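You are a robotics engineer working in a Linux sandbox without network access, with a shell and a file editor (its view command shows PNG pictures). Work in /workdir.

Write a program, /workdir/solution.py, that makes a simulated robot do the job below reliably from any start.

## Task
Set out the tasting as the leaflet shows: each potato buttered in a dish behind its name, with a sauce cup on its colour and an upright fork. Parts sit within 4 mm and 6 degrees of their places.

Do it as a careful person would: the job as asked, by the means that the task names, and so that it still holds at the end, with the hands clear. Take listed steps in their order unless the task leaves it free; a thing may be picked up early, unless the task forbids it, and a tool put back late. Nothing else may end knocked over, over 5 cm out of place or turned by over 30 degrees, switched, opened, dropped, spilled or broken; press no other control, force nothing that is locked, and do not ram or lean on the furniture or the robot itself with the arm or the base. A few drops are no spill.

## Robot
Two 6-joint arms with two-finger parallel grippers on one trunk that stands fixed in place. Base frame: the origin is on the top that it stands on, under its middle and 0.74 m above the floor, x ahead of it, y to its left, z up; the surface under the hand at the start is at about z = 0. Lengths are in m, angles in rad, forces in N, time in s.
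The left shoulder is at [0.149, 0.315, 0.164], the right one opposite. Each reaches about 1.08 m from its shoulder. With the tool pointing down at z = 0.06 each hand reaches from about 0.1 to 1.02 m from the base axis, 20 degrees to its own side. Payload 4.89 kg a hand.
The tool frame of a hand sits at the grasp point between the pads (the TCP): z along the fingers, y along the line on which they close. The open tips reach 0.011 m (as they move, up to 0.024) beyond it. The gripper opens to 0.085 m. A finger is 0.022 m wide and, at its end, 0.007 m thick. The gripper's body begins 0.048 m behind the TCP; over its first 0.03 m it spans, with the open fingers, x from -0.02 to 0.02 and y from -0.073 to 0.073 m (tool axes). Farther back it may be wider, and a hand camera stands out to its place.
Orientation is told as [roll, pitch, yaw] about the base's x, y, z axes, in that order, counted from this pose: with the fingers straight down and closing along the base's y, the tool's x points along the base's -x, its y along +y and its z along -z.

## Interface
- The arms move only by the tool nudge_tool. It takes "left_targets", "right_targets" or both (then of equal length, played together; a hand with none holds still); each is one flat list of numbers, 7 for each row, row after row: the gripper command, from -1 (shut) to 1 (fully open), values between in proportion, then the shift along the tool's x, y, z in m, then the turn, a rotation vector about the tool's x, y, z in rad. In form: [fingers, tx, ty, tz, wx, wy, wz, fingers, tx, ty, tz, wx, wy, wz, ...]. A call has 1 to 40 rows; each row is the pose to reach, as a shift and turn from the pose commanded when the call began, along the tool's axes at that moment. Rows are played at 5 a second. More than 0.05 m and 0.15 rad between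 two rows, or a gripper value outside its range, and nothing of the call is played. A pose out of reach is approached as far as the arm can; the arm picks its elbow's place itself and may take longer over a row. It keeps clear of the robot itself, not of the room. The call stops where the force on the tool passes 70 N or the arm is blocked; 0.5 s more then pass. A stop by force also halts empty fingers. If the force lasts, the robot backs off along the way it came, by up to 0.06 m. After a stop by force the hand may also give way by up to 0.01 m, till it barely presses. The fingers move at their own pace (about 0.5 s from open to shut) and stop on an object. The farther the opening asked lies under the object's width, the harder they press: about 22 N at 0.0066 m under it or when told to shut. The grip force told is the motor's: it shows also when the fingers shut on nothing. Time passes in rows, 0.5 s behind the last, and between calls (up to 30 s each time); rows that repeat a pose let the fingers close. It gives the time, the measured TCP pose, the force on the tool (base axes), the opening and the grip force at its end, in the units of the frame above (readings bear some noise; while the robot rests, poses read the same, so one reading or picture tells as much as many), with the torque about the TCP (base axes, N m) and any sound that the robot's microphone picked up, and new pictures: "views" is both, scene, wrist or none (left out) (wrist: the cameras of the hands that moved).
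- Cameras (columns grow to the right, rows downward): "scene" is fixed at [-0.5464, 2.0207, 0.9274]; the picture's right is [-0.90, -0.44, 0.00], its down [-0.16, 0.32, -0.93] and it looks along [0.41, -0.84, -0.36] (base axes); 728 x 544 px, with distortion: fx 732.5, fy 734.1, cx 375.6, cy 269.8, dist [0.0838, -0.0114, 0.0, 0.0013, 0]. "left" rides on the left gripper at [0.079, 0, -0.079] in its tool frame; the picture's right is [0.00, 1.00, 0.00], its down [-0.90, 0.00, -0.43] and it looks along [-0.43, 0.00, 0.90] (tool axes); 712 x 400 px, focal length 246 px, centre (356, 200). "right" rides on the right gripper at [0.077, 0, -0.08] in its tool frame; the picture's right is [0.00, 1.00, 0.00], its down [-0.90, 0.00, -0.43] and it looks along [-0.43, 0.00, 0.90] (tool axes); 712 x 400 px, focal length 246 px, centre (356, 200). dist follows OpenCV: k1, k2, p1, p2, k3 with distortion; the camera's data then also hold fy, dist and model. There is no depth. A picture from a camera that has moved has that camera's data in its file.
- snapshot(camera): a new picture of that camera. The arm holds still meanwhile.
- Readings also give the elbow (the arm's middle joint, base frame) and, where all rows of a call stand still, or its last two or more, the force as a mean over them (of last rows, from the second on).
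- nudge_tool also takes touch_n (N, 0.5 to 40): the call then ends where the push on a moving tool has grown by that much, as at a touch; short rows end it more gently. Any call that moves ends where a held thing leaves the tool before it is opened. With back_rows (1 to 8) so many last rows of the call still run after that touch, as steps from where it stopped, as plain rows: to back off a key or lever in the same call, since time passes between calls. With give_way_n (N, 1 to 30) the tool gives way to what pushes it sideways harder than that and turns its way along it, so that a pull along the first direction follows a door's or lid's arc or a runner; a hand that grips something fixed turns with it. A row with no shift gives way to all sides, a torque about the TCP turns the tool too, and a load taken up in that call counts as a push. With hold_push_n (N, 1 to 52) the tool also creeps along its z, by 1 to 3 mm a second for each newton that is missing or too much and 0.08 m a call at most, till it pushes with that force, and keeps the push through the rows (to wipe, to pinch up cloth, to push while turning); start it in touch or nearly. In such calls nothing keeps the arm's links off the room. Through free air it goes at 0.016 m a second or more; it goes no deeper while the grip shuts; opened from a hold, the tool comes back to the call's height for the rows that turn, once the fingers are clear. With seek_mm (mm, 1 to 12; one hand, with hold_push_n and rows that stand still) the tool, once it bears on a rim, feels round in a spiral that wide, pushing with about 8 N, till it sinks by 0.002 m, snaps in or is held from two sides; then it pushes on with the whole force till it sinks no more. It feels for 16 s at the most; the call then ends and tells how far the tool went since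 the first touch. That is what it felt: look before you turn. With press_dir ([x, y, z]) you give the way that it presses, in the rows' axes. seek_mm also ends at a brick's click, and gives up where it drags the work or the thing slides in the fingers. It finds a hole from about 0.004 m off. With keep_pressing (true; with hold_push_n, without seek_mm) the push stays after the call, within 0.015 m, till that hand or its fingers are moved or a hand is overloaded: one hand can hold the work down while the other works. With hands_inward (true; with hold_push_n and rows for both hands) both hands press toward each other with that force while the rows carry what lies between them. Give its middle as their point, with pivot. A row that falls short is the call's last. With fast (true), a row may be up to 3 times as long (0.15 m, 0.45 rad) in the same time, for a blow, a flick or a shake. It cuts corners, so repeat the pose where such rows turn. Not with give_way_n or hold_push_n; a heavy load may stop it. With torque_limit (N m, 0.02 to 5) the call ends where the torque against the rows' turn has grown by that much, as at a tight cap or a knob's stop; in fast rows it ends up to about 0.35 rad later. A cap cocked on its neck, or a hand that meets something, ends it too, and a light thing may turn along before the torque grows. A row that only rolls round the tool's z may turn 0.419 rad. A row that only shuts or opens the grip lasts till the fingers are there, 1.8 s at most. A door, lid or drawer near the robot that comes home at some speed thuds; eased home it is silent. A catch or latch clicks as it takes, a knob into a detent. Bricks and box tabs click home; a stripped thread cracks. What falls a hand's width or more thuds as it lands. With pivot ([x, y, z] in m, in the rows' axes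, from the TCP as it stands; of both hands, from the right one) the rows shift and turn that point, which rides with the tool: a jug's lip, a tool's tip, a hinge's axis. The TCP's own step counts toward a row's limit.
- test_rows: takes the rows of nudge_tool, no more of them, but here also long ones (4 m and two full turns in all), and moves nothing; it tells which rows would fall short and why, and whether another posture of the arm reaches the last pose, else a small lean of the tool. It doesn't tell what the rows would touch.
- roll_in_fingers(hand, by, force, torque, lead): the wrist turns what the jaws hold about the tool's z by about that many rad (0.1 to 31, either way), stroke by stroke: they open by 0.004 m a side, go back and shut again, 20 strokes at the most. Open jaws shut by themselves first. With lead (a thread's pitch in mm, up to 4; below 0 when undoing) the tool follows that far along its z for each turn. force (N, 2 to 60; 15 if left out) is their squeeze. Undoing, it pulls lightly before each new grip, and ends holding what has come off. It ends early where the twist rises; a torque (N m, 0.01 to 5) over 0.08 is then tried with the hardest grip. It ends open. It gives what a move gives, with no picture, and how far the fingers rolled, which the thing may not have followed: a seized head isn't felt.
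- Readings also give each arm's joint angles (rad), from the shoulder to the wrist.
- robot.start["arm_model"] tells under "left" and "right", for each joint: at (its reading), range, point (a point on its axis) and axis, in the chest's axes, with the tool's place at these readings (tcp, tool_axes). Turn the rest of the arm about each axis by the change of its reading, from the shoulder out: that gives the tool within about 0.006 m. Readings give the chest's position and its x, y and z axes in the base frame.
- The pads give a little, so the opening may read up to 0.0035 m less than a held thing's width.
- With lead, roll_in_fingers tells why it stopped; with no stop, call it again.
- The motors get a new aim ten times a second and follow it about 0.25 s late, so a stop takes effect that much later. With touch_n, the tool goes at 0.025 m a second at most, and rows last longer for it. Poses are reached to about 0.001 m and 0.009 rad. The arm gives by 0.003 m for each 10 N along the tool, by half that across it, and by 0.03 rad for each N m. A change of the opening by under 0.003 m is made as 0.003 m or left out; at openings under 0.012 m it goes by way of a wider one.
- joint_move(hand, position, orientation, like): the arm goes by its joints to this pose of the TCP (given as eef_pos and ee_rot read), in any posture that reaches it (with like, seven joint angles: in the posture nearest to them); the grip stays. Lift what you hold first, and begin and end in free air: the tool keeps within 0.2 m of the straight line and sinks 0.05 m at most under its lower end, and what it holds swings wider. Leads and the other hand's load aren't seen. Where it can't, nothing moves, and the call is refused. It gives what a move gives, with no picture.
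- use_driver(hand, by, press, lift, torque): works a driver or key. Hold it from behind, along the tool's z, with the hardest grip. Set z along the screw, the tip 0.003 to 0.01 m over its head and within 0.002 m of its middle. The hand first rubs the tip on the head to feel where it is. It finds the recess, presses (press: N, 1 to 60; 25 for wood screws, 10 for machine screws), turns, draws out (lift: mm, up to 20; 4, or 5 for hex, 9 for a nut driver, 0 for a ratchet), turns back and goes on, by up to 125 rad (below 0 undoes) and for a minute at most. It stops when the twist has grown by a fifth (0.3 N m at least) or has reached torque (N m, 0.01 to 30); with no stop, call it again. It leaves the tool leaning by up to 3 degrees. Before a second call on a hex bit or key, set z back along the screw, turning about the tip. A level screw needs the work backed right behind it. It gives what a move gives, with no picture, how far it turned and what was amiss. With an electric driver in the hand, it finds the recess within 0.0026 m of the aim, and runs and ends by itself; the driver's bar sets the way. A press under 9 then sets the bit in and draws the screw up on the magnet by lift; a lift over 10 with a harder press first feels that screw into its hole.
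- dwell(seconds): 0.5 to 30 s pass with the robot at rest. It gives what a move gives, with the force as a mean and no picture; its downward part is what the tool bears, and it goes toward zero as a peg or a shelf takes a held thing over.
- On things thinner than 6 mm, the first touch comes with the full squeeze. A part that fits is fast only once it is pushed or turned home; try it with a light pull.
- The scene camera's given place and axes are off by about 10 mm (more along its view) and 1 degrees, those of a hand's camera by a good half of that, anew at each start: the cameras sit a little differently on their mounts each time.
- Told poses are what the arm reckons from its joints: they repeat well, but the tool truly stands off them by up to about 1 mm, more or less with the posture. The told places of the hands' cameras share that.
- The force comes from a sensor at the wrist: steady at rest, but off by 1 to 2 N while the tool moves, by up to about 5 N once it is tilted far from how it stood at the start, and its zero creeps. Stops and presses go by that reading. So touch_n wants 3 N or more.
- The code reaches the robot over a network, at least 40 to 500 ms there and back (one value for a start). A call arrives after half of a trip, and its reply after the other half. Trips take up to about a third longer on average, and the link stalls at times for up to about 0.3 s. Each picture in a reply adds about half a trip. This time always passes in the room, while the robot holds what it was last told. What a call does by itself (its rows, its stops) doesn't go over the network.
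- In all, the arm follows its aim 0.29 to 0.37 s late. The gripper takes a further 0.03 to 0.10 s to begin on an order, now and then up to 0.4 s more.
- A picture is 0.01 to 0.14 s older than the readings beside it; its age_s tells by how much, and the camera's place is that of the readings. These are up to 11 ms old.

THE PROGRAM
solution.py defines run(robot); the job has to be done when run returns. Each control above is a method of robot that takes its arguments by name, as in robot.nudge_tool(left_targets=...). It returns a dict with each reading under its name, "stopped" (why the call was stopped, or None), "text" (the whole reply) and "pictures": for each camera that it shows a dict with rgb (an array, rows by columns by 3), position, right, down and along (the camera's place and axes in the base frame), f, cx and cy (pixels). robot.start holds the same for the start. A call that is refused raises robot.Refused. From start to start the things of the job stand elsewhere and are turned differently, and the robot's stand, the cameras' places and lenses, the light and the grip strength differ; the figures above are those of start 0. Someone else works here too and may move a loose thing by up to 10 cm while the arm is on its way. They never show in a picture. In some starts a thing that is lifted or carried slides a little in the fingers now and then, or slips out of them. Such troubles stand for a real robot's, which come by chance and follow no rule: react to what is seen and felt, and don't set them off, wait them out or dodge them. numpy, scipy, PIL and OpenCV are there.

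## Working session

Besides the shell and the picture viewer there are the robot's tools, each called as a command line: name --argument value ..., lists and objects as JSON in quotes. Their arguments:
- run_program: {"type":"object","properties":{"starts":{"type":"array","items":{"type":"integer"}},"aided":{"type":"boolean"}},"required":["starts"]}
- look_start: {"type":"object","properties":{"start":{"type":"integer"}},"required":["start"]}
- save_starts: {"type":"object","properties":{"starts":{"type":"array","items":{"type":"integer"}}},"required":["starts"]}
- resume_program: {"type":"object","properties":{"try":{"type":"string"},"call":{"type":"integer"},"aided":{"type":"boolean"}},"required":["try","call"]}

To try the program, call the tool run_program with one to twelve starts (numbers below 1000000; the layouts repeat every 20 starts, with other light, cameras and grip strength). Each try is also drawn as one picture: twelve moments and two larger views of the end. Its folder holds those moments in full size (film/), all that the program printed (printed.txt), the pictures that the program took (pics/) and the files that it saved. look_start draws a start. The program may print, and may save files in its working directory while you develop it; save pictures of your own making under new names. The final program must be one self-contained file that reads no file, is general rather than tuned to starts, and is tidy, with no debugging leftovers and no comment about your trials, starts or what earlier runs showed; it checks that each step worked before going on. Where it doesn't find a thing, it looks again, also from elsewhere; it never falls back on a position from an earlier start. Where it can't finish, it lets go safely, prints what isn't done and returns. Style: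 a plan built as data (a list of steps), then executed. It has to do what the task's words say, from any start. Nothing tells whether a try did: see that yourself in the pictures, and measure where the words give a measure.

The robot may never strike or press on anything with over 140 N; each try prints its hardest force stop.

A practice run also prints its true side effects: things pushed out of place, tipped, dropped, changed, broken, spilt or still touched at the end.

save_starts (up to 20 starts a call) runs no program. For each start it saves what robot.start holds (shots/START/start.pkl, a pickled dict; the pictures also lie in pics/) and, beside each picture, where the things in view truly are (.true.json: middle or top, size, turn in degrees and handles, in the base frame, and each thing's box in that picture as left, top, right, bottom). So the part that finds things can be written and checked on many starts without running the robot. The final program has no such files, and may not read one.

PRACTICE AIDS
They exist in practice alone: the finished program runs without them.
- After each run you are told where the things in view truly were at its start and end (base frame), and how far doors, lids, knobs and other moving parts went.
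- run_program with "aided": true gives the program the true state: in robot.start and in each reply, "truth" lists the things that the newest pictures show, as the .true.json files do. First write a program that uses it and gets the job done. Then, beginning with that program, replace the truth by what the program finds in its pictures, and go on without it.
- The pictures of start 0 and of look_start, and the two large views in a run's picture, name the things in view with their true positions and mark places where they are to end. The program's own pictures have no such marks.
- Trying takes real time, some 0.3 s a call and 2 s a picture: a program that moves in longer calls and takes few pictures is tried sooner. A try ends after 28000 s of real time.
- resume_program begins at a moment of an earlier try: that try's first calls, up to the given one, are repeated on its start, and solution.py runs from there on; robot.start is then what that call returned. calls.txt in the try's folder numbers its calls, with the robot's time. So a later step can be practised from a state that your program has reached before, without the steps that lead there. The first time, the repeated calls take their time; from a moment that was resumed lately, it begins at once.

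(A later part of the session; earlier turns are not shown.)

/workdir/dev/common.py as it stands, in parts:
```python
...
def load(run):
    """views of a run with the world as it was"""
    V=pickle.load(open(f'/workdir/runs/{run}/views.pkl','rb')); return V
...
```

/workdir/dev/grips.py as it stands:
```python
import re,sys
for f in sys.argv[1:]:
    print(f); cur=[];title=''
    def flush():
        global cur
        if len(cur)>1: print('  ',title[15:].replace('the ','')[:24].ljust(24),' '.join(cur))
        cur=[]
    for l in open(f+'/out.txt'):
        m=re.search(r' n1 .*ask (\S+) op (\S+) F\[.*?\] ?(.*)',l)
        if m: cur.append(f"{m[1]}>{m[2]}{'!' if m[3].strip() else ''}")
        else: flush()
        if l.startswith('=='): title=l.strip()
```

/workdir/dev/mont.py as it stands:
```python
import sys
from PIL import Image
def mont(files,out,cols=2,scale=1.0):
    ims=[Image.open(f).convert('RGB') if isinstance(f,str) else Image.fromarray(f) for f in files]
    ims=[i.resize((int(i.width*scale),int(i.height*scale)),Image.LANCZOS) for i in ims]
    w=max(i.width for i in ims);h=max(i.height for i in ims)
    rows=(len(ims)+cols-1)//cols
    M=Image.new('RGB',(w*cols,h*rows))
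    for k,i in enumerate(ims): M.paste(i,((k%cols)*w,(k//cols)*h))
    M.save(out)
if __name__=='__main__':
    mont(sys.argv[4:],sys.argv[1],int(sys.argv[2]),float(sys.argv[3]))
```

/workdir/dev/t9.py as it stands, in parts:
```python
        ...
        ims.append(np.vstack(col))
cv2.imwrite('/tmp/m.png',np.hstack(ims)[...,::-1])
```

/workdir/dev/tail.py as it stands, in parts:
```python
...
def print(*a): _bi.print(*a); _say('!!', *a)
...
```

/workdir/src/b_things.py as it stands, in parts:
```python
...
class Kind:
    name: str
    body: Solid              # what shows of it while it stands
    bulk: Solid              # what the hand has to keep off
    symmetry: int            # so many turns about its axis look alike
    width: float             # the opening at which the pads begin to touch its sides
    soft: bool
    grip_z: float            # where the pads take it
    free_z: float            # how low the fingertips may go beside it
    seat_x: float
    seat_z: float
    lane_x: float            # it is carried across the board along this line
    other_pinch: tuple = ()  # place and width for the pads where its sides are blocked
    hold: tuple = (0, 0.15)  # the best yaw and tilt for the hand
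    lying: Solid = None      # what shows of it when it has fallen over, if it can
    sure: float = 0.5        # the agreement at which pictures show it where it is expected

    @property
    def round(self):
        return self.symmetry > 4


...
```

```bash
cd /workdir && python dev/grips.py runs/021_start18 | cut -c1-300; awk '/== setting out the fork at PURPLE/,/== setting out the fork at GOLD/' runs/021_start18/out.txt | cut -c1-220
```

```text
runs/021_start18
   dish at PURPLE           60.6>61.1/0.1 51.6>58.0/29.4
   dish at GOLD             60.6>60.9/0.0 51.6>58.0/28.1
   dish at RED              60.6>60.9/0.0 51.6>58.0/28.6
   dish at RUSSET           60.6>60.9/0.1 51.6>58.0/28.8
   potato at RUSSET         44.5>44.3/0.0 42.2>42.4/3.0
   potato at RED            44.5>45.1/0.1 43.0>43.3/2.4
   potato at GOLD           44.5>44.7/0.0 42.6>42.4/1.9 47.7>47.3/0.1 44.2>44.3/0.0 42.2>42.4/2.6
   potato at PURPLE         44.5>45.1/0.0 43.0>42.8/2.0 47.7>47.7/0.1 44.2>44.7/0.0 42.6>42.4/2.5
   butter cube at RUSSET    18.3>18.1/0.1 16.0>16.4/3.3
   butter cube at RED       18.3>18.5/0.1 16.4>16.4/2.5
   butter cube at GOLD      18.3>18.5/0.0 16.4>16.4/3.2
   butter cube at PURPLE    18.3>18.1/0.1 16.0>16.4/3.4
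   sauce cup at PURPLE      42.2>42.8/0.1 40.7>40.7/1.5 45.4>45.1/0.1 41.9>42.4/0.1 40.3>40.7/2.7
   sauce cup at GOLD        42.2>42.0/0.1 39.9>40.3/2.8
   sauce cup at RED         42.2>41.6/0.1 39.5>40.3/3.5
   sauce cup at RUSSET      42.2>42.8/0.0 40.7>40.7/2.2
   fork at PURPLE           15.0>14.5/0.0 6.0>12.0/22.1
   fork at GOLD             15.0>14.7/0.2 6.0>12.0/22.2
   fork at RED              15.0>14.7/0.2 6.0>12.0/22.2
   fork at RUSSET           15.0>14.7/0.0 6.0>12.0/21.9
== setting out the fork at PURPLE
   #536 t763.6 l n19 [362.  680.1 279.1] [-0.003, 0.004, -0.002] ask 85.0 op 85.3/0.0 F[0.5, 0.1, -0.6] 
  grasp right cost 0.01 tilt 0.75 side 90 spin 0 w 0.0120 open 0.0280 0.4s
   #540 t769.8 r n19 [ 221.3 -151.4  146. ] [0.002, 0.749, 1.531] ask 28.0 op 27.5/0.0 F[-0.8, 0.6, -2.3] 
  view 80
  track the brown fork ok [0.56, 0.56] moved [0.  1.4 0. ]  | err [-0.8  0.9  0.5] -0.2 tilt 0
  track the brown fork ok [0.58, 0.58] moved [-0.2  1.5  0. ]  | err [-0.4  1.8  0.5] -0.2 tilt 0
  track the brown fork ok [0.76, 0.76] moved [-0.5  0.5  0. ]  | err [-0.9  1.   0.5] -0.2 tilt 0
   #542 t777.2 r n29 [ 220.6 -152.1   56.5] [0.002, 0.749, 1.531] ask 28.0 op 27.5/0.2 F[-1.1, 0.5, -1.4] 
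  view 81
  track the brown fork ok [0.58, 0.58] moved [ 0.1 -0.4  0. ]  | err [-0.8  0.5  0.5] -0.2 tilt 0
   #544 t779.0 r n2 [ 220.6 -152.1   56.5] [0.002, 0.749, 1.531] ask 28.0 op 27.5/0.0 F[-0.7, 0.9, -1.5] 
   #545 t780.3 r n1 [ 219.8 -151.2   56.6] [-0.009, 0.754, 1.533] ask 15.0 op 14.5/0.0 F[-0.8, 0.8, -1.5] 
   #546 t782.1 r n1 [ 219.8 -151.3   56.4] [-0.007, 0.754, 1.533] ask 6.0 op 12.0/22.1 F[-1.0, 0.7, -1.5] 
   #547 t784.7 r n8 [ 221.5 -151.7   96.4] [0.002, 0.749, 1.53] ask 6.0 op 12.0/22.2 F[-1.0, 0.8, -2.8] 
   #548 t789.8 r n21 [421.1   0.5  82.3] [0.002, 0.745, 1.583] ask 6.0 op 12.0/22.3 F[-0.9, 1.0, -1.1] 
  view 82
  hold unmoved 0.12 [0.15, 0.18, 0.28, 0.28, 0.29, 0.39, 0.41, 0.37, 0.35, 0.37] slid [0. 0. 0.] [0. 0. 0.] | err [0.2 0.6 0.3] 0.6 tilt 1
  boardfit n 0 0.00 [0. 0.]
   #550 t791.8 r n3 [420.9   0.3  83.7] [-0.007, 0.752, 1.569] ask 6.0 op 12.0/22.2 F[-0.8, 0.6, -1.9] 
   #551 t798.2 r n28 [421.5   0.7  56.7] [0.008, 0.753, 1.588] ask 6.0 op 12.0/22.1 F[-0.1, 0.4, -1.1] 
   #552 t799.5 r n1 [421.5   0.7  56.6] [0.008, 0.753, 1.588] ask 18.0 op 17.6/0.1 F[-0.9, 0.7, -1.3] 
   #553 t801.8 r n7 [420.9   0.3 146.8] [0.008, 0.753, 1.588] ask 18.0 op 17.6/0.2 F[-0.7, 0.6, -2.6] 
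  view 83
  track the brown fork LOST [0.34, 0.31] moved [0. 0. 0.] SEAT 0.0mm 0.0deg | err [0.2 0.6 0.5] 0.5 tilt 0
!! setting out the fork at PURPLE: the brown fork is not seen in its place
   #556 t807.2 r n18 [419.1 -77.3 188.4] [0.0, -0.023, -0.002] ask 85.0 op 85.3/0.0 F[-0.9, 0.6, 0.2] 
  view 84
   #559 t809.9 r n6 [468.9  -7.3 182.3] [0.003, 0.283, 0.0] ask 85.0 op 85.3/0.1 F[-0.1, 0.6, 0.5] 
  view 85
   #562 t812.6 r n6 [418.3  62.3 189.6] [0.0, -0.023, 0.0] ask 85.0 op 85.3/0.1 F[-0.3, 0.4, 0.1] 
  view 86
  track the white dish ok [0.83, 0.83, 0.83, 0.83] moved [-0.5 -0.4  0. ] SEAT 0.7mm 1.5deg | err [-0.4 -0.2 -0.8] -1.0 tilt 0
  track the white dish ok [0.81, 0.76, 0.81, 0.82] moved [ 0.4 -0.9  0. ] SEAT 1.0mm 1.3deg | err [ 0.1 -0.8 -0.8] 0.8 tilt 0
  track the red potato ok [0.8, 0.8, 0.8, 0.61] moved [-0.3 -0.8  0. ] SEAT 1.3mm 0.1deg | err [-0.7 -0.2  0. ] -0.6 tilt 0
  track the gold potato ok [0.84, 0.84, 0.84, 0.84] moved [-0.1 -0.1  0. ] SEAT 0.5mm 0.7deg | err [-0.6  0.4  0. ] -0.2 tilt 0
  track the purple potato ok [0.83, 0.62, 0.83, 0.83] moved [ 0.1 -0.   0. ] SEAT 0.7mm 0.1deg 
  track the yellow butter cube ok [0.87, 0.87, 0.87, 0.87] moved [0.  0.1 0. ] SEAT 0.6mm 0.4deg | err [-1.   0.2 -0.8] -0.1 tilt 0
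  track the yellow butter cube ok [0.85, 0.85, 0.85, 0.85] moved [-0.5 -0.4  0. ] SEAT 0.5mm 1.4deg | err [-1.1  0.4 -0.8] 0.9 tilt 0
  track the yellow butter cube ok [0.9, 0.9, 0.9, 0.9] moved [-0.2 -0.6  0. ] SEAT 0.5mm 0.2deg | err [ -0.9 -84.5  -0.8] -0.3 tilt 0
  cand the brown fork 1.4s 0.66@42,-1 0.37@52,3 0.36@52,3
  found the brown fork [420.5  -7.6   8. ] yaw 0.5 lean 0.0 | err [-0.5  0.4  0.5] 0.5 tilt 0
== setting out the fork at GOLD
```

```bash
cd /workdir && grep -E "^==|grasp|test" runs/021_start18/out.txt | cut -c1-170 | uniq -c | head -120
```

```text
      1 == calibrating the right camera
      1 == surveying the right pan
      1 == calibrating the left camera
      1 == surveying the left pan
      1 == setting out the dish at PURPLE
      1   grasp left cost 0.17 tilt 0.30 side -0 spin 0 w 0.0576 open 0.0736 0.2s
      1 == setting out the dish at GOLD
      1   grasp left cost 0.01 tilt 0.15 side -0 spin 0 w 0.0576 open 0.0736 0.2s
      1 == setting out the dish at RED
      1   grasp left cost 0.01 tilt 0.15 side -0 spin 0 w 0.0576 open 0.0736 0.2s
      1 == setting out the dish at RUSSET
      1   grasp left cost 0.02 tilt 0.15 side -0 spin 0 w 0.0576 open 0.0736 0.2s
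      1 == setting out the potato at RUSSET
      1    test right hand would fall short: row 9, 10 (row 9: the arm would meet the other arm; short by 0.014 m and 0.0 rad; another posture of the arm re
      1    test right hand would fall short: row 9, 10 (row 9: the arm would meet the other arm; short by 0.03 m and 0.0 rad; another posture of the arm rea
      1    test right hand would fall short: row 9, 10 (row 9: the arm would meet the other arm; short by 0.014 m and 0.0 rad; another posture of the arm re
      1    test right hand would fall short: row 9, 10, 11 (row 9: the arm would meet the other arm; short by 0.04 m and 0.0 rad; another posture of the arm
      1    test right hand would fall short: row 9, 10 (row 9: the arm would meet the other arm; short by 0.03 m and 0.0 rad; another posture of the arm rea
      1    test right hand would fall short: row 9, 10, 11, 12 (row 9: the arm would meet the other arm; short by 0.045 m and 0.0 rad; another posture of th
      1    test right hand would fall short: row 9, 10, 11 (row 9: the arm would meet the other arm; short by 0.04 m and 0.0 rad; another posture of the arm
      1    test right hand would fall short: row 9, 10 (row 9: the arm would meet the other arm; short by 0.014 m and 0.0 rad; another posture of the arm re
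      1    test right hand would fall short: row 9, 10, 11, 12 (row 9: the arm would meet the other arm; short by 0.045 m and 0.0 rad; another posture of th
      1    test right hand would fall short: row 9, 10, 11, 12, 13, 14 (row 9: the arm would meet the other arm; short by 0.045 m and 0.0 rad; another postu
      1    test right hand would fall short: row 9, 10 (row 9: the arm would meet the other arm; short by 0.03 m and 0.0 rad; another posture of the arm rea
      1    test right hand would fall short: row 9, 10, 11, 12, 13, 14 (row 9: the arm would meet the other arm; short by 0.045 m and 0.0 rad; another postu
      1    test right hand would fall short: row 9, 10, 11 (row 9: the arm would meet the other arm; short by 0.04 m and 0.0 rad; another posture of the arm
      1    test right hand would fall short: row 9, 10, 11, 12 (row 9: the arm would meet the other arm; short by 0.045 m and 0.0 rad; another posture of th
      1    test right hand would fall short: row 4, 5 (row 4: joint 6 at its end (1 is at the shoulder); short by 0.011 m and 0.314 rad; another posture of 
      1    test right hand would fall short: row 6, 7 (row 6: joint 6 at its end (1 is at the shoulder); short by 0.001 m and 0.349 rad; another posture of 
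      1    test right hand would fall short: row 6, 7, 8, 9 (row 6: joint 6 at its end (1 is at the shoulder); short by 0.001 m and 0.524 rad; another postu
      1    test right hand would fall short: row 9, 10, 11, 12, 13, 14, 15, 16 (row 9: joint 6 at its end (1 is at the shoulder); short by 0.02 m and 0.768 
      1    test right hand would fall short: row 4, 5 (row 4: joint 6 at its end (1 is at the shoulder); short by 0.011 m and 0.314 rad; another posture of 
      1    test right hand would fall short: row 6, 7 (row 6: joint 6 at its end (1 is at the shoulder); short by 0.001 m and 0.349 rad; another posture of 
      1    test right hand would fall short: row 6, 7, 8, 9 (row 6: joint 6 at its end (1 is at the shoulder); short by 0.001 m and 0.524 rad; another postu
      1    test right hand would fall short: row 9, 10, 11, 12, 13, 14 (row 9: the arm would meet the other arm; short by 0.045 m and 0.0 rad; another postu
      1    test right hand would fall short: row 4, 5 (row 4: joint 6 at its end (1 is at the shoulder); short by 0.011 m and 0.314 rad; another posture of 
      1    test right hand would fall short: row 6, 7 (row 6: joint 6 at its end (1 is at the shoulder); short by 0.001 m and 0.349 rad; another posture of 
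      1    test right hand would fall short: row 6, 7, 8, 9 (row 6: joint 6 at its end (1 is at the shoulder); short by 0.001 m and 0.524 rad; another postu
      1    test right hand would fall short: row 9, 10, 11, 12, 13, 14, 15, 16 (row 9: joint 6 at its end (1 is at the shoulder); short by 0.018 m and 0.75 
      1    test right hand would fall short: row 9, 10, 11, 12, 13, 14, 15, 16 (row 9: joint 6 at its end (1 is at the shoulder); short by 0.02 m and 0.768 
      1    test right hand would fall short: row 4, 5 (row 4: joint 6 at its end (1 is at the shoulder); short by 0.011 m and 0.314 rad; another posture of 
      1    test right hand would fall short: row 6, 7 (row 6: joint 6 at its end (1 is at the shoulder); short by 0.001 m and 0.349 rad; another posture of 
      1    test right hand would fall short: row 6, 7, 8, 9 (row 6: joint 6 at its end (1 is at the shoulder); short by 0.001 m and 0.524 rad; another postu
      1    test right hand would fall short: row 9, 10, 11, 12, 13, 14, 15, 16 (row 9: joint 6 at its end (1 is at the shoulder); short by 0.017 m and 0.733
      1    test right hand would fall short: row 9, 10, 11, 12, 13, 14, 15, 16 (row 9: joint 6 at its end (1 is at the shoulder); short by 0.018 m and 0.75 
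      1    test right hand would fall short: row 4, 5 (row 4: joint 6 at its end (1 is at the shoulder); short by 0.011 m and 0.314 rad; another posture of 
      1    test right hand would fall short: row 6, 7 (row 6: joint 6 at its end (1 is at the shoulder); short by 0.001 m and 0.349 rad; another posture of 
      1    test right hand would fall short: row 6, 7, 8, 9 (row 6: joint 6 at its end (1 is at the shoulder); short by 0.001 m and 0.524 rad; another postu
      1    test right hand would fall short: row 9, 10, 11, 12, 13, 14, 15, 16 (row 9: joint 6 at its end (1 is at the shoulder); short by 0.017 m and 0.698
      1    test right hand would fall short: row 9, 10, 11, 12, 13, 14, 15, 16 (row 9: joint 6 at its end (1 is at the shoulder); short by 0.017 m and 0.733
      1    test right hand would fall short: row 4, 5 (row 4: joint 6 at its end (1 is at the shoulder); short by 0.01 m and 0.332 rad; another posture of t
      1    test right hand would fall short: row 6, 7 (row 6: joint 6 at its end (1 is at the shoulder); short by 0.0 m and 0.349 rad; another posture of th
      1    test right hand would fall short: row 6, 7, 8, 9 (row 6: joint 6 at its end (1 is at the shoulder); short by 0.002 m and 0.506 rad; another postu
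      1    test right hand would fall short: row 9, 10, 11, 12, 13, 14, 15, 16 (row 9: joint 6 at its end (1 is at the shoulder); short by 0.02 m and 0.768 
      1    test right hand would fall short: row 9, 10, 11, 12, 13, 14, 15, 16 (row 9: joint 6 at its end (1 is at the shoulder); short by 0.017 m and 0.698
      1    test right hand would fall short: row 4, 5 (row 4: joint 6 at its end (1 is at the shoulder); short by 0.011 m and 0.314 rad; another posture of 
      1    test right hand would fall short: row 6, 7 (row 6: joint 6 at its end (1 is at the shoulder); short by 0.001 m and 0.349 rad; another posture of 
      1    test right hand would fall short: row 6, 7, 8, 9 (row 6: joint 6 at its end (1 is at the shoulder); short by 0.001 m and 0.524 rad; another postu
      1    test right hand would fall short: row 9, 10, 11, 12, 13, 14, 15, 16 (row 9: joint 6 at its end (1 is at the shoulder); short by 0.015 m and 0.663
      1    test right hand would fall short: row 4, 5 (row 4: joint 6 at its end (1 is at the shoulder); short by 0.01 m and 0.332 rad; another posture of t
      1    test right hand would fall short: row 6, 7 (row 6: joint 6 at its end (1 is at the shoulder); short by 0.0 m and 0.349 rad; another posture of th
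      1    test right hand would fall short: row 6, 7, 8, 9 (row 6: joint 6 at its end (1 is at the shoulder); short by 0.002 m and 0.506 rad; another postu
      1    test right hand would fall short: row 9, 10, 11, 12, 13, 14, 15, 16 (row 9: joint 6 at its end (1 is at the shoulder); short by 0.018 m and 0.75 
      1    test right hand would fall short: row 9, 10, 11, 12, 13, 14, 15, 16 (row 9: joint 6 at its end (1 is at the shoulder); short by 0.015 m and 0.663
      1    test right hand would fall short: row 9, 10, 11, 12, 13, 14, 15, 16 (row 9: joint 6 at its end (1 is at the shoulder); short by 0.017 m and 0.733
      1    test right hand would fall short: row 9, 10, 11, 12, 13, 14, 15, 16 (row 9: joint 6 at its end (1 is at the shoulder); short by 0.017 m and 0.698
      1    test right hand would fall short: row 4, 5 (row 4: joint 6 at its end (1 is at the shoulder); short by 0.011 m and 0.314 rad; another posture of 
      1    test right hand would fall short: row 6, 7 (row 6: joint 6 at its end (1 is at the shoulder); short by 0.001 m and 0.349 rad; another posture of 
      1    test right hand would fall short: row 6, 7, 8, 9 (row 6: joint 6 at its end (1 is at the shoulder); short by 0.001 m and 0.524 rad; another postu
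      1    test right hand would fall short: row 4, 5 (row 4: joint 6 at its end (1 is at the shoulder); short by 0.01 m and 0.332 rad; another posture of t
      1    test right hand would fall short: row 6, 7 (row 6: joint 6 at its end (1 is at the shoulder); short by 0.0 m and 0.349 rad; another posture of th
      1    test right hand would fall short: row 6, 7, 8, 9 (row 6: joint 6 at its end (1 is at the shoulder); short by 0.002 m and 0.506 rad; another postu
      1    test right hand would fall short: row 4, 5 (row 4: joint 6 at its end (1 is at the shoulder); short by 0.011 m and 0.314 rad; another posture of 
      1    test right hand would fall short: row 6, 7 (row 6: joint 6 at its end (1 is at the shoulder); short by 0.001 m and 0.349 rad; another posture of 
      1    test right hand would fall short: row 6, 7, 8, 9 (row 6: joint 6 at its end (1 is at the shoulder); short by 0.001 m and 0.524 rad; another postu
      1   grasp left cost 0.01 tilt 0.15 side -0 spin 0 w 0.0434 open 0.0594 14.1s
      1 == setting out the potato at RED
      1   grasp right cost 0.03 tilt 0.15 side -0 spin 0 w 0.0434 open 0.0594 0.3s
      1 == setting out the potato at GOLD
      1   grasp right cost 0.00 tilt 0.15 side -0 spin 0 w 0.0434 open 0.0594 0.3s
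      1 == setting out the potato at PURPLE
      1   grasp right cost 0.03 tilt 0.15 side -0 spin 0 w 0.0434 open 0.0594 0.3s
      1 == setting out the butter cube at RUSSET
      1    test right hand would fall short: row 9, 10, 11 (row 9: the arm would meet the other arm; short by 0.027 m and 0.0 rad; another posture of the ar
      1    test right hand would fall short: row 9, 10, 11 (row 9: the arm would meet the other arm; short by 0.035 m and 0.0 rad; another posture of the ar
      1    test right hand would fall short: row 9, 10 (row 9: the arm would meet the other arm; short by 0.013 m and 0.0 rad; another posture of the arm re
      1    test right hand would fall short: row 9, 10, 11 (row 9: the arm would meet the other arm; short by 0.027 m and 0.0 rad; another posture of the ar
      1    test right hand would fall short: row 9, 10, 11 (row 9: the arm would meet the other arm; short by 0.035 m and 0.0 rad; another posture of the ar
      1    test right hand would fall short: row 9, 10 (row 9: the arm would meet the other arm; short by 0.013 m and 0.0 rad; another posture of the arm re
      2    test right hand would fall short: row 9, 10, 11 (row 9: the arm would meet the other arm; short by 0.027 m and 0.0 rad; another posture of the ar
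      1    test right hand would fall short: row 9, 10, 11 (row 9: the arm would meet the other arm; short by 0.035 m and 0.0 rad; another posture of the ar
      1    test right hand would fall short: row 9, 10 (row 9: the arm would meet the other arm; short by 0.013 m and 0.0 rad; another posture of the arm re
      2    test right hand would fall short: row 9, 10, 11 (row 9: the arm would meet the other arm; short by 0.027 m and 0.0 rad; another posture of the ar
      1    test right hand would fall short: row 9, 10, 11 (row 9: the arm would meet the other arm; short by 0.035 m and 0.0 rad; another posture of the ar
      1    test right hand would fall short: row 9, 10, 11 (row 9: the arm would meet the other arm; short by 0.055 m and 0.0 rad; another posture of the ar
      1    test right hand would fall short: row 9, 10, 11 (row 9: the arm would meet the other arm; short by 0.059 m and 0.0 rad; another posture of the ar
      1    test right hand would fall short: row 10 (row 10: the arm would meet the other arm; short by 0.021 m and 0.0 rad; another posture of the arm reac
      1    test right hand would fall short: row 9, 10 (row 9: the arm would meet the other arm; short by 0.013 m and 0.0 rad; another posture of the arm re
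      1    test right hand would fall short: row 9, 10, 11 (row 9: the arm would meet the other arm; short by 0.027 m and 0.0 rad; another posture of the ar
      1    test right hand would fall short: row 9, 10, 11, 12 (row 9: the arm would meet the other arm; short by 0.041 m and 0.0 rad; another posture of th
      2    test right hand would fall short: row 9, 10, 11 (row 9: the arm would meet the other arm; short by 0.035 m and 0.0 rad; another posture of the ar
      1    test right hand would fall short: row 9, 10, 11, 12 (row 9: the arm would meet the other arm; short by 0.041 m and 0.0 rad; another posture of th
      1    test right hand would fall short: row 9, 10, 11 (row 9: the arm would meet the other arm; short by 0.037 m and 0.0 rad; another posture of the ar
      1    test right hand would fall short: row 9, 10, 11 (row 9: the arm would meet the other arm; short by 0.075 m and 0.0 rad; another posture of the ar
      2    test right hand would fall short: row 9, 10 (row 9: the arm would meet the other arm; short by 0.013 m and 0.0 rad; another posture of the arm re
      1    test right hand would fall short: row 9, 10, 11 (row 9: the arm would meet the other arm; short by 0.075 m and 0.0 rad; another posture of the ar
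      1    test right hand would fall short: row 9, 10, 11 (row 9: the arm would meet the other arm; short by 0.038 m and 0.0 rad; another posture of the ar
      1    test right hand would fall short: row 9, 10, 11 (row 9: the arm would meet the other arm; short by 0.035 m and 0.0 rad; another posture of the ar
      1    test right hand would fall short: row 9, 10, 11 (row 9: the arm would meet the other arm; short by 0.055 m and 0.0 rad; another posture of the ar
      1    test right hand would fall short: row 9, 10, 11 (row 9: the arm would meet the other arm; short by 0.059 m and 0.0 rad; another posture of the ar
      1    test right hand would fall short: row 10 (row 10: the arm would meet the other arm; short by 0.021 m and 0.0 rad; another posture of the arm reac
      1    test right hand would fall short: row 9, 10 (row 9: the arm would meet the other arm; short by 0.013 m and 0.0 rad; another posture of the arm re
      1    test right hand would fall short: row 9, 10, 11, 12, 13, 14 (row 9: the arm would meet the other arm; short by 0.042 m and 0.0 rad; another postu
      1    test right hand would fall short: row 9, 10, 11, 12 (row 9: the arm would meet the other arm; short by 0.041 m and 0.0 rad; another posture of th
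      1    test right hand would fall short: row 9, 10, 11, 12, 13, 14 (row 9: the arm would meet the other arm; short by 0.042 m and 0.0 rad; another postu
      1    test right hand would fall short: row 9, 10, 11, 12 (row 9: the arm would meet the other arm; short by 0.041 m and 0.0 rad; another posture of th
      1    test right hand would fall short: row 9, 10, 11 (row 9: the arm would meet the other arm; short by 0.037 m and 0.0 rad; another posture of the ar
      2    test right hand would fall short: row 9, 10, 11 (row 9: the arm would meet the other arm; short by 0.075 m and 0.0 rad; another posture of the ar
      1    test left hand would fall short: row 2, 3 (row 2: the arm would meet the other arm; short by 0.008 m and 0.0 rad; another posture of the arm reac
      1    test left hand would fall short: row 4, 5 (row 4: the arm would meet the other arm; short by 0.008 m and 0.0 rad; another posture of the arm reac
```

View /workdir/runs/021_start35/film.png

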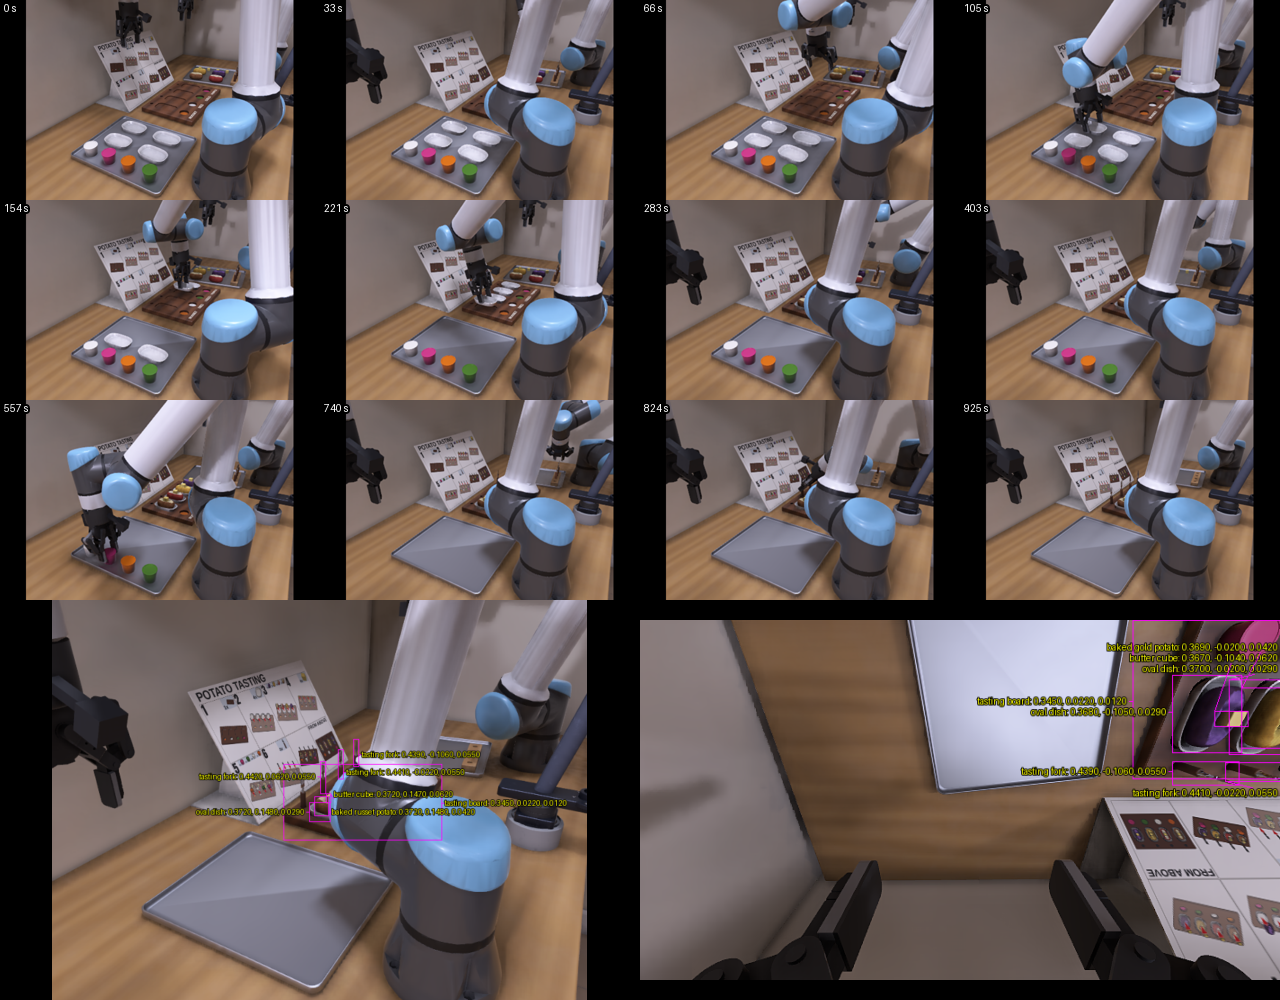

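```bash
cd /workdir && for s in 18 35 52 34 37 19; do echo "--- $s"; grep -E "^==|grasp|test" runs/021_start$s/out.txt | sed -E 's/test (left|right).*/test \1/' | uniq -c | grep -B1 -A1 " test " | cut -c1-120; done; ls shots; ls shots/0 shots/0/pics; cat dev/common.py
```

```text
--- 18
      1 == setting out the potato at RUSSET
     62    test right
      1   grasp left cost 0.01 tilt 0.15 side -0 spin 0 w 0.0434 open 0.0594 14.1s
--
      1 == setting out the butter cube at RUSSET
     40    test right
      2    test left
      1   grasp left cost 0.03 tilt 0.15 side -0 spin 0 w 0.0172 open 0.0332 14.1s
      2    test left
      1 == setting out the butter cube at RED
--
      1 == setting out the fork at RUSSET
      1    test right
      1   grasp right cost 0.16 tilt 0.60 side 90 spin 0 w 0.0120 open 0.0280 0.7s
      1 == checking the board
      1    test right
      1 == putting right the dish at PURPLE
--- 35
      1 == setting out the fork at RUSSET
     12    test right
      1   grasp right cost 1.07 tilt 0.75 side -0 spin 180 w 0.0120 open 0.0280 3.1s
--- 52
      1 == setting out the fork at RUSSET
      6    test right
      1   grasp right cost 1.08 tilt 0.75 side -15 spin 180 w 0.0120 open 0.0280 1.8s
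--- 34
      1 == setting out the fork at RUSSET
      6    test right
      1   grasp right cost 1.06 tilt 0.75 side -30 spin 180 w 0.0120 open 0.0280 2.3s
      1    test right
      1 == checking the board
--- 37
      1 == setting out the fork at RUSSET
     10    test right
      1   grasp right cost 1.06 tilt 0.75 side -15 spin 180 w 0.0120 open 0.0280 3.5s
--- 19
0
1
10
11
12
13
14
15
16
17
18
19
2
3
4
5
6
7
8
9
shots/0:
pics
start.pkl

shots/0/pics:
000_left.json
000_left.png
000_left.true.json
000_right.json
000_right.png
000_right.true.json
000_scene.json
000_scene.png
000_scene.true.json
import pickle,glob,time,sys
import numpy as np
from mont import mont
np.set_printoptions(precision=2,suppress=True,linewidth=170)
for f in sorted(glob.glob('/workdir/src/[a-z]_*.py')): exec(compile(open(f).read(),f,'exec'))
def oldview(l,cam):
    T=np.eye(4);T[:3,:3]=l['R'];T[:3,3]=l['p']; return View(l['pic'],cam,T,l['open'],np.eye(4))
def draw(view,items,free=None,crop=None,z=3,gain=1.0):
    im=np.clip(view.rgb*255*gain,0,255).astype(np.uint8)
    if free is not None:
        e=cv2.Canny((free*255).astype(np.uint8),10,20)>0; im[e]=(0,80,255)
    im=cv2.resize(im,None,fx=z,fy=z,interpolation=cv2.INTER_CUBIC)
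    for pts,col in items:
        for u,v in (view.project(pts)+.5)*z-.5: cv2.circle(im,(int(round(u)),int(round(v))),1 if z>1 else 0,col,-1)
    if crop is not None:
        c=(view.project(np.array(crop[0]))*z).astype(int); r=int(crop[1]*z)
        im=cv2.getRectSubPix(im,(2*r,2*r),(float(c[0]),float(c[1])))
    return im
def mountvec(c): return np.r_[c.mount[:3,3],turn_of(c.mount)]*1000
KIND={'oval dish':('dish','white'),'butter cube':('butter','yellow'),'tasting fork':('fork','brown')}
for c in ('russet','red','gold','purple'): KIND[f'baked {c} potato']=('potato',c)
for c in ('orange','white','green','pink'): KIND[f'{c} sauce cup']=('cup',c)
def tpose(t):
    k=KIND.get(t['name'],('board',))[0]
    return upright(*t['centre'][:2],t['foot_top_z'][0],np.radians(t['yaw']+(0 if k=='potato' else 90)))
def load(run):
    """views of a run with the world as it was"""
    V=pickle.load(open(f'/workdir/runs/{run}/views.pkl','rb')); return V
import json,os
def getview(run,V,n):
    d=V[n]; rgb=cv2.imread(f'/workdir/runs/{run}/v{n:03d}.png')[...,::-1]
    cams=V[min(n+1,len(V)-1)]['cams'] if n>20 else V[-1]['cams']
    cam=Camera(*cams[d['side']]); T=d['told']
    f=d.get('f') or [json.load(open(p)) for p in sorted(glob.glob(f'/workdir/runs/{run}/pics/*{d["side"]}.json'))[:1]][0]
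    pic=dict(rgb=rgb,f=f['f'],cx=f['cx'],cy=f['cy'],right=T[:3,0],down=T[:3,1],along=T[:3,2],position=T[:3,3])
    v=View(pic,cam,d['tool'],d['opening'],np.eye(4)); v.n=n; return v
def getworld(V,n):
    d=V[n]; w=World(SEATS); w.board=w.fixtures[BOARD]=d['board']
    if d['rack'] is not None: w.fixtures[RACK]=d['rack']
    if d['leaflet'] is not None: w.fixtures[LEAFLET]=d['leaflet']
    for t,(p,l,s) in zip(w.things,d['things']): t.pose,t.lost,t.seat=p,l,None if s is None else SEATS[s]
    return w
def verbose():
    f=World.candidates
    def g(w,thing,*a):
        r=f(w,thing,*a); print('  cand',thing,*dict.fromkeys(f"{s:.2f}@{p[0,3]*100:.0f},{p[1,3]*100:.0f}" for s, p in sorted(r, key=lambda i: -i[0])[:14] if s > .3)); return r
    World.candidates=g
```

```bash
cd /workdir && awk '/== setting out the butter cube at RUSSET/,/== setting out the butter cube at RED/' runs/021_start18/out.txt | grep -v "test right" | cut -c1-200; cat dev/mont.py; cd dev; cat > t12.py <<'E'
from common import *
ims=[]
for s in range(20):
    st=pickle.load(open(f'/workdir/shots/{s}/start.pkl','rb')); p=st['pictures']['scene']
    im=np.ascontiguousarray(p['rgb']).astype(np.uint8).copy()
    R=np.array([p['right'],p['down'],p['along']])
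    for P,c in (((0.16,0.80,0.28),(255,0,0)),((0.16,0.80,0.0),(255,0,0)),((0.36,0.68,0.28),(0,255,0)),((0.2,-0.78,0.28),(0,0,255)),((0.2,-0.78,0),(0,0,255))):
        l=R@(np.array(P)-p['position']); u=l[:2]/l[2]*p['f']+[p['cx'],p['cy']]
        cv2.circle(im,(int(u[0]),int(u[1])),6,c,-1)
    cv2.putText(im,str(s),(10,40),0,1.3,(255,255,0),3)
    ims.append(cv2.resize(im,(400,300)))
    b=[t for t in json.load(open(f'/workdir/shots/{s}/pics/000_scene.true.json'))]
    print(s,p['position'],st['left_eef_pos'],st['right_eef_pos'])
cv2.imwrite('/tmp/m.png',np.vstack([np.hstack(ims[i*4:i*4+4]) for i in range(5)])[...,::-1])
E
python t12.py
```

```text
== setting out the butter cube at RUSSET
   #379 t455.1 r n17 [ 419.2 -440.2  278.9] [0.005, 0.0, -0.002] ask 85.0 op 85.3/0.1 F[-0.9, 0.4, 0.1] 
   test left hand would fall short: row 2, 3 (row 2: the arm would meet the other arm; short by 0.008 m and 0.0 rad; another posture of the arm reac
   test left hand would fall short: row 4, 5 (row 4: the arm would meet the other arm; short by 0.008 m and 0.0 rad; another posture of the arm reac
  grasp left cost 0.03 tilt 0.15 side -0 spin 0 w 0.0172 open 0.0332 14.1s
   test left hand would fall short: row 2, 3 (row 2: the arm would meet the other arm; short by 0.008 m and 0.0 rad; another posture of the arm reac
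   test left hand would fall short: row 4, 5 (row 4: the arm would meet the other arm; short by 0.008 m and 0.0 rad; another posture of the arm reac
   #387 t467.7 l n38 [ 333.6 -333.6   99.3] [-0.002, 0.152, -0.098] ask 33.2 op 32.8/0.1 F[0.1, 0.6, -0.3] 
  view 48
  track the yellow butter cube ok [0.9, 0.9] moved [ 0.5 -0.4  0. ]  | err [ 0.4 -0.5 -0.8] 0.3 tilt 0
  track the yellow butter cube ok [0.92, 0.92] moved [0.5 0.3 0. ]  | err [ 0.6 -0.4 -0.7] 0.6 tilt 0
  track the yellow butter cube ok [0.94, 0.94] moved [ 0.5 -0.3  0. ]  | err [ 0.4 -0.3 -0.9] -0.4 tilt 0
  track the yellow butter cube ok [0.89, 0.89] moved [0.6 0.6 0. ]  | err [56.8 -2.3 -0.8] 4.7 tilt 0
   #389 t473.4 l n21 [ 337.2 -333.7   38.4] [-0.002, 0.152, -0.098] ask 33.2 op 32.8/0.0 F[0.1, -0.1, -0.1] 
  view 49
  track the yellow butter cube ok [0.8, 0.8] moved [-0.2  0.1  0. ]  | err [ 0.2 -0.4 -0.8] -0.2 tilt 0
   #391 t475.2 l n2 [ 337.3 -334.    37.6] [-0.002, 0.152, -0.107] ask 33.2 op 32.8/0.0 F[0.1, -0.3, -0.3] 
   #392 t476.5 l n1 [ 337.3 -334.    37.6] [-0.002, 0.152, -0.107] ask 18.3 op 18.1/0.1 F[-0.2, -0.5, -0.5] 
   #393 t478.2 l n1 [ 337.3 -334.    37.7] [-0.002, 0.152, -0.107] ask 16.0 op 16.4/3.3 F[0.2, -0.4, -0.1] 
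   #394 t481.2 l n9 [ 337.3 -333.9   81.9] [0.004, 0.145, -0.105] ask 16.0 op 16.4/4.3 F[0.3, -0.2, -1.0] 
   #395 t489.7 l n38 [353.9 244.  112.3] [0.0, 0.155, 0.002] ask 16.0 op 16.4/3.4 F[-0.1, 0.2, -0.4] 
  view 50
  hold unmoved 0.74 [0.74, 0.83, 0.83, 0.21, 0.19, 0.83, 0.82, 0.22, 0.37, 0.39] slid [0.1 0.  0. ] [0. 0. 0.] | err [-0.2  0.1 -0.3] 0.1 tilt 0
  boardfit n 137 0.97 [-0.3  0. ]
   #397 t491.7 l n3 [351.1 243.5 101.4] [0.0, 0.147, 0.01] ask 16.0 op 16.4/4.4 F[0.0, 0.2, -0.2] 
   #398 t495.7 l n16 [350.6 244.   87.2] [0.0, 0.147, 0.01] ask 16.0 op 16.4/4.1 F[-0.2, 0.1, 0.1] 
   #399 t497.0 l n1 [350.6 244.   87.1] [0.0, 0.147, 0.01] ask 23.2 op 23.1/0.1 F[-0.1, 0.2, 0.0] 
   #400 t498.8 l n5 [350.5 243.5 147.4] [0.0, 0.147, 0.01] ask 23.2 op 23.1/0.1 F[0.0, 0.1, -0.9] 
  view 51
  track the yellow butter cube ok [0.83, 0.83] moved [-0.4 -0.   0. ] SEAT 0.4mm 1.3deg | err [-0.4 -0.1 -0.8] 0.8 tilt 0
== setting out the butter cube at RED
import sys
from PIL import Image
def mont(files,out,cols=2,scale=1.0):
    ims=[Image.open(f).convert('RGB') if isinstance(f,str) else Image.fromarray(f) for f in files]
    ims=[i.resize((int(i.width*scale),int(i.height*scale)),Image.LANCZOS) for i in ims]
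    w=max(i.width for i in ims);h=max(i.height for i in ims)
    rows=(len(ims)+cols-1)//cols
    M=Image.new('RGB',(w*cols,h*rows))
    for k,i in enumerate(ims): M.paste(i,((k%cols)*w,(k//cols)*h))
    M.save(out)
if __name__=='__main__':
    mont(sys.argv[4:],sys.argv[1],int(sys.argv[2]),float(sys.argv[3]))
0 [-0.55  2.02  0.93] [0.4684, 0.5902, 0.2919] [0.5128, -0.2276, 0.2619]
1 [0.08 0.88 0.51] [0.5491, 0.1148, 0.3479] [0.5864, -0.3956, 0.3263]
2 [ 0.07 -0.19  1.09] [0.5484, 0.1175, 0.2814] [0.5372, -0.2856, 0.3261]
3 [0.   0.92 0.49] [0.5366, 0.1644, 0.3073] [0.5471, -0.2705, 0.2727]
4 [-0.01  0.05  1.09] [0.4696, 0.3067, 0.2457] [0.5429, -0.1421, 0.277]
5 [0.06 0.94 0.39] [0.5402, 0.1517, 0.3013] [0.6362, -0.4625, 0.311]
6 [-1.01  2.3   1.22] [0.5455, 0.1317, 0.2929] [0.5024, -0.2488, 0.3177]
7 [0.06 0.89 0.48] [0.5366, 0.1656, 0.2821] [0.5993, -0.294, 0.3177]
8 [-0.74  1.24  0.83] [0.5442, 0.1368, 0.2519] [0.5533, -0.3749, 0.3134]
9 [-0.08 -0.    0.84] [0.4375, 0.5286, 0.2853] [0.6162, -0.4446, 0.2596]
10 [0.06 0.9  0.53] [0.5445, 0.1358, 0.3048] [0.5, -0.2559, 0.2614]
11 [-0.05  0.11  1.07] [0.5379, 0.1607, 0.3284] [0.54, -0.3672, 0.2508]
12 [0.06 0.13 1.11] [0.5487, 0.1167, 0.3231] [0.5935, -0.3609, 0.3074]
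13 [0.02 0.88 0.54] [0.538, 0.1614, 0.248] [0.6222, -0.285, 0.32]
14 [-0.55  1.72  1.34] [0.5738, 0.2255, 0.2535] [0.5641, -0.2861, 0.3044]
15 [-0.04  0.89  0.48] [0.5248, 0.1979, 0.3381] [0.6249, -0.4298, 0.2488]
16 [-1.23  2.23  1.1 ] [0.5314, 0.18, 0.2447] [0.5236, -0.2005, 0.254]
17 [0.04 0.22 1.08] [0.5201, 0.2101, 0.3094] [0.5439, -0.3009, 0.2512]
18 [-0.    0.48  1.2 ] [0.3488, 0.8531, 0.3297] [0.5391, -0.1563, 0.2973]
19 [-0.03  0.86  0.47] [0.5457, 0.1316, 0.2823] [0.6184, -0.3103, 0.2853]
```

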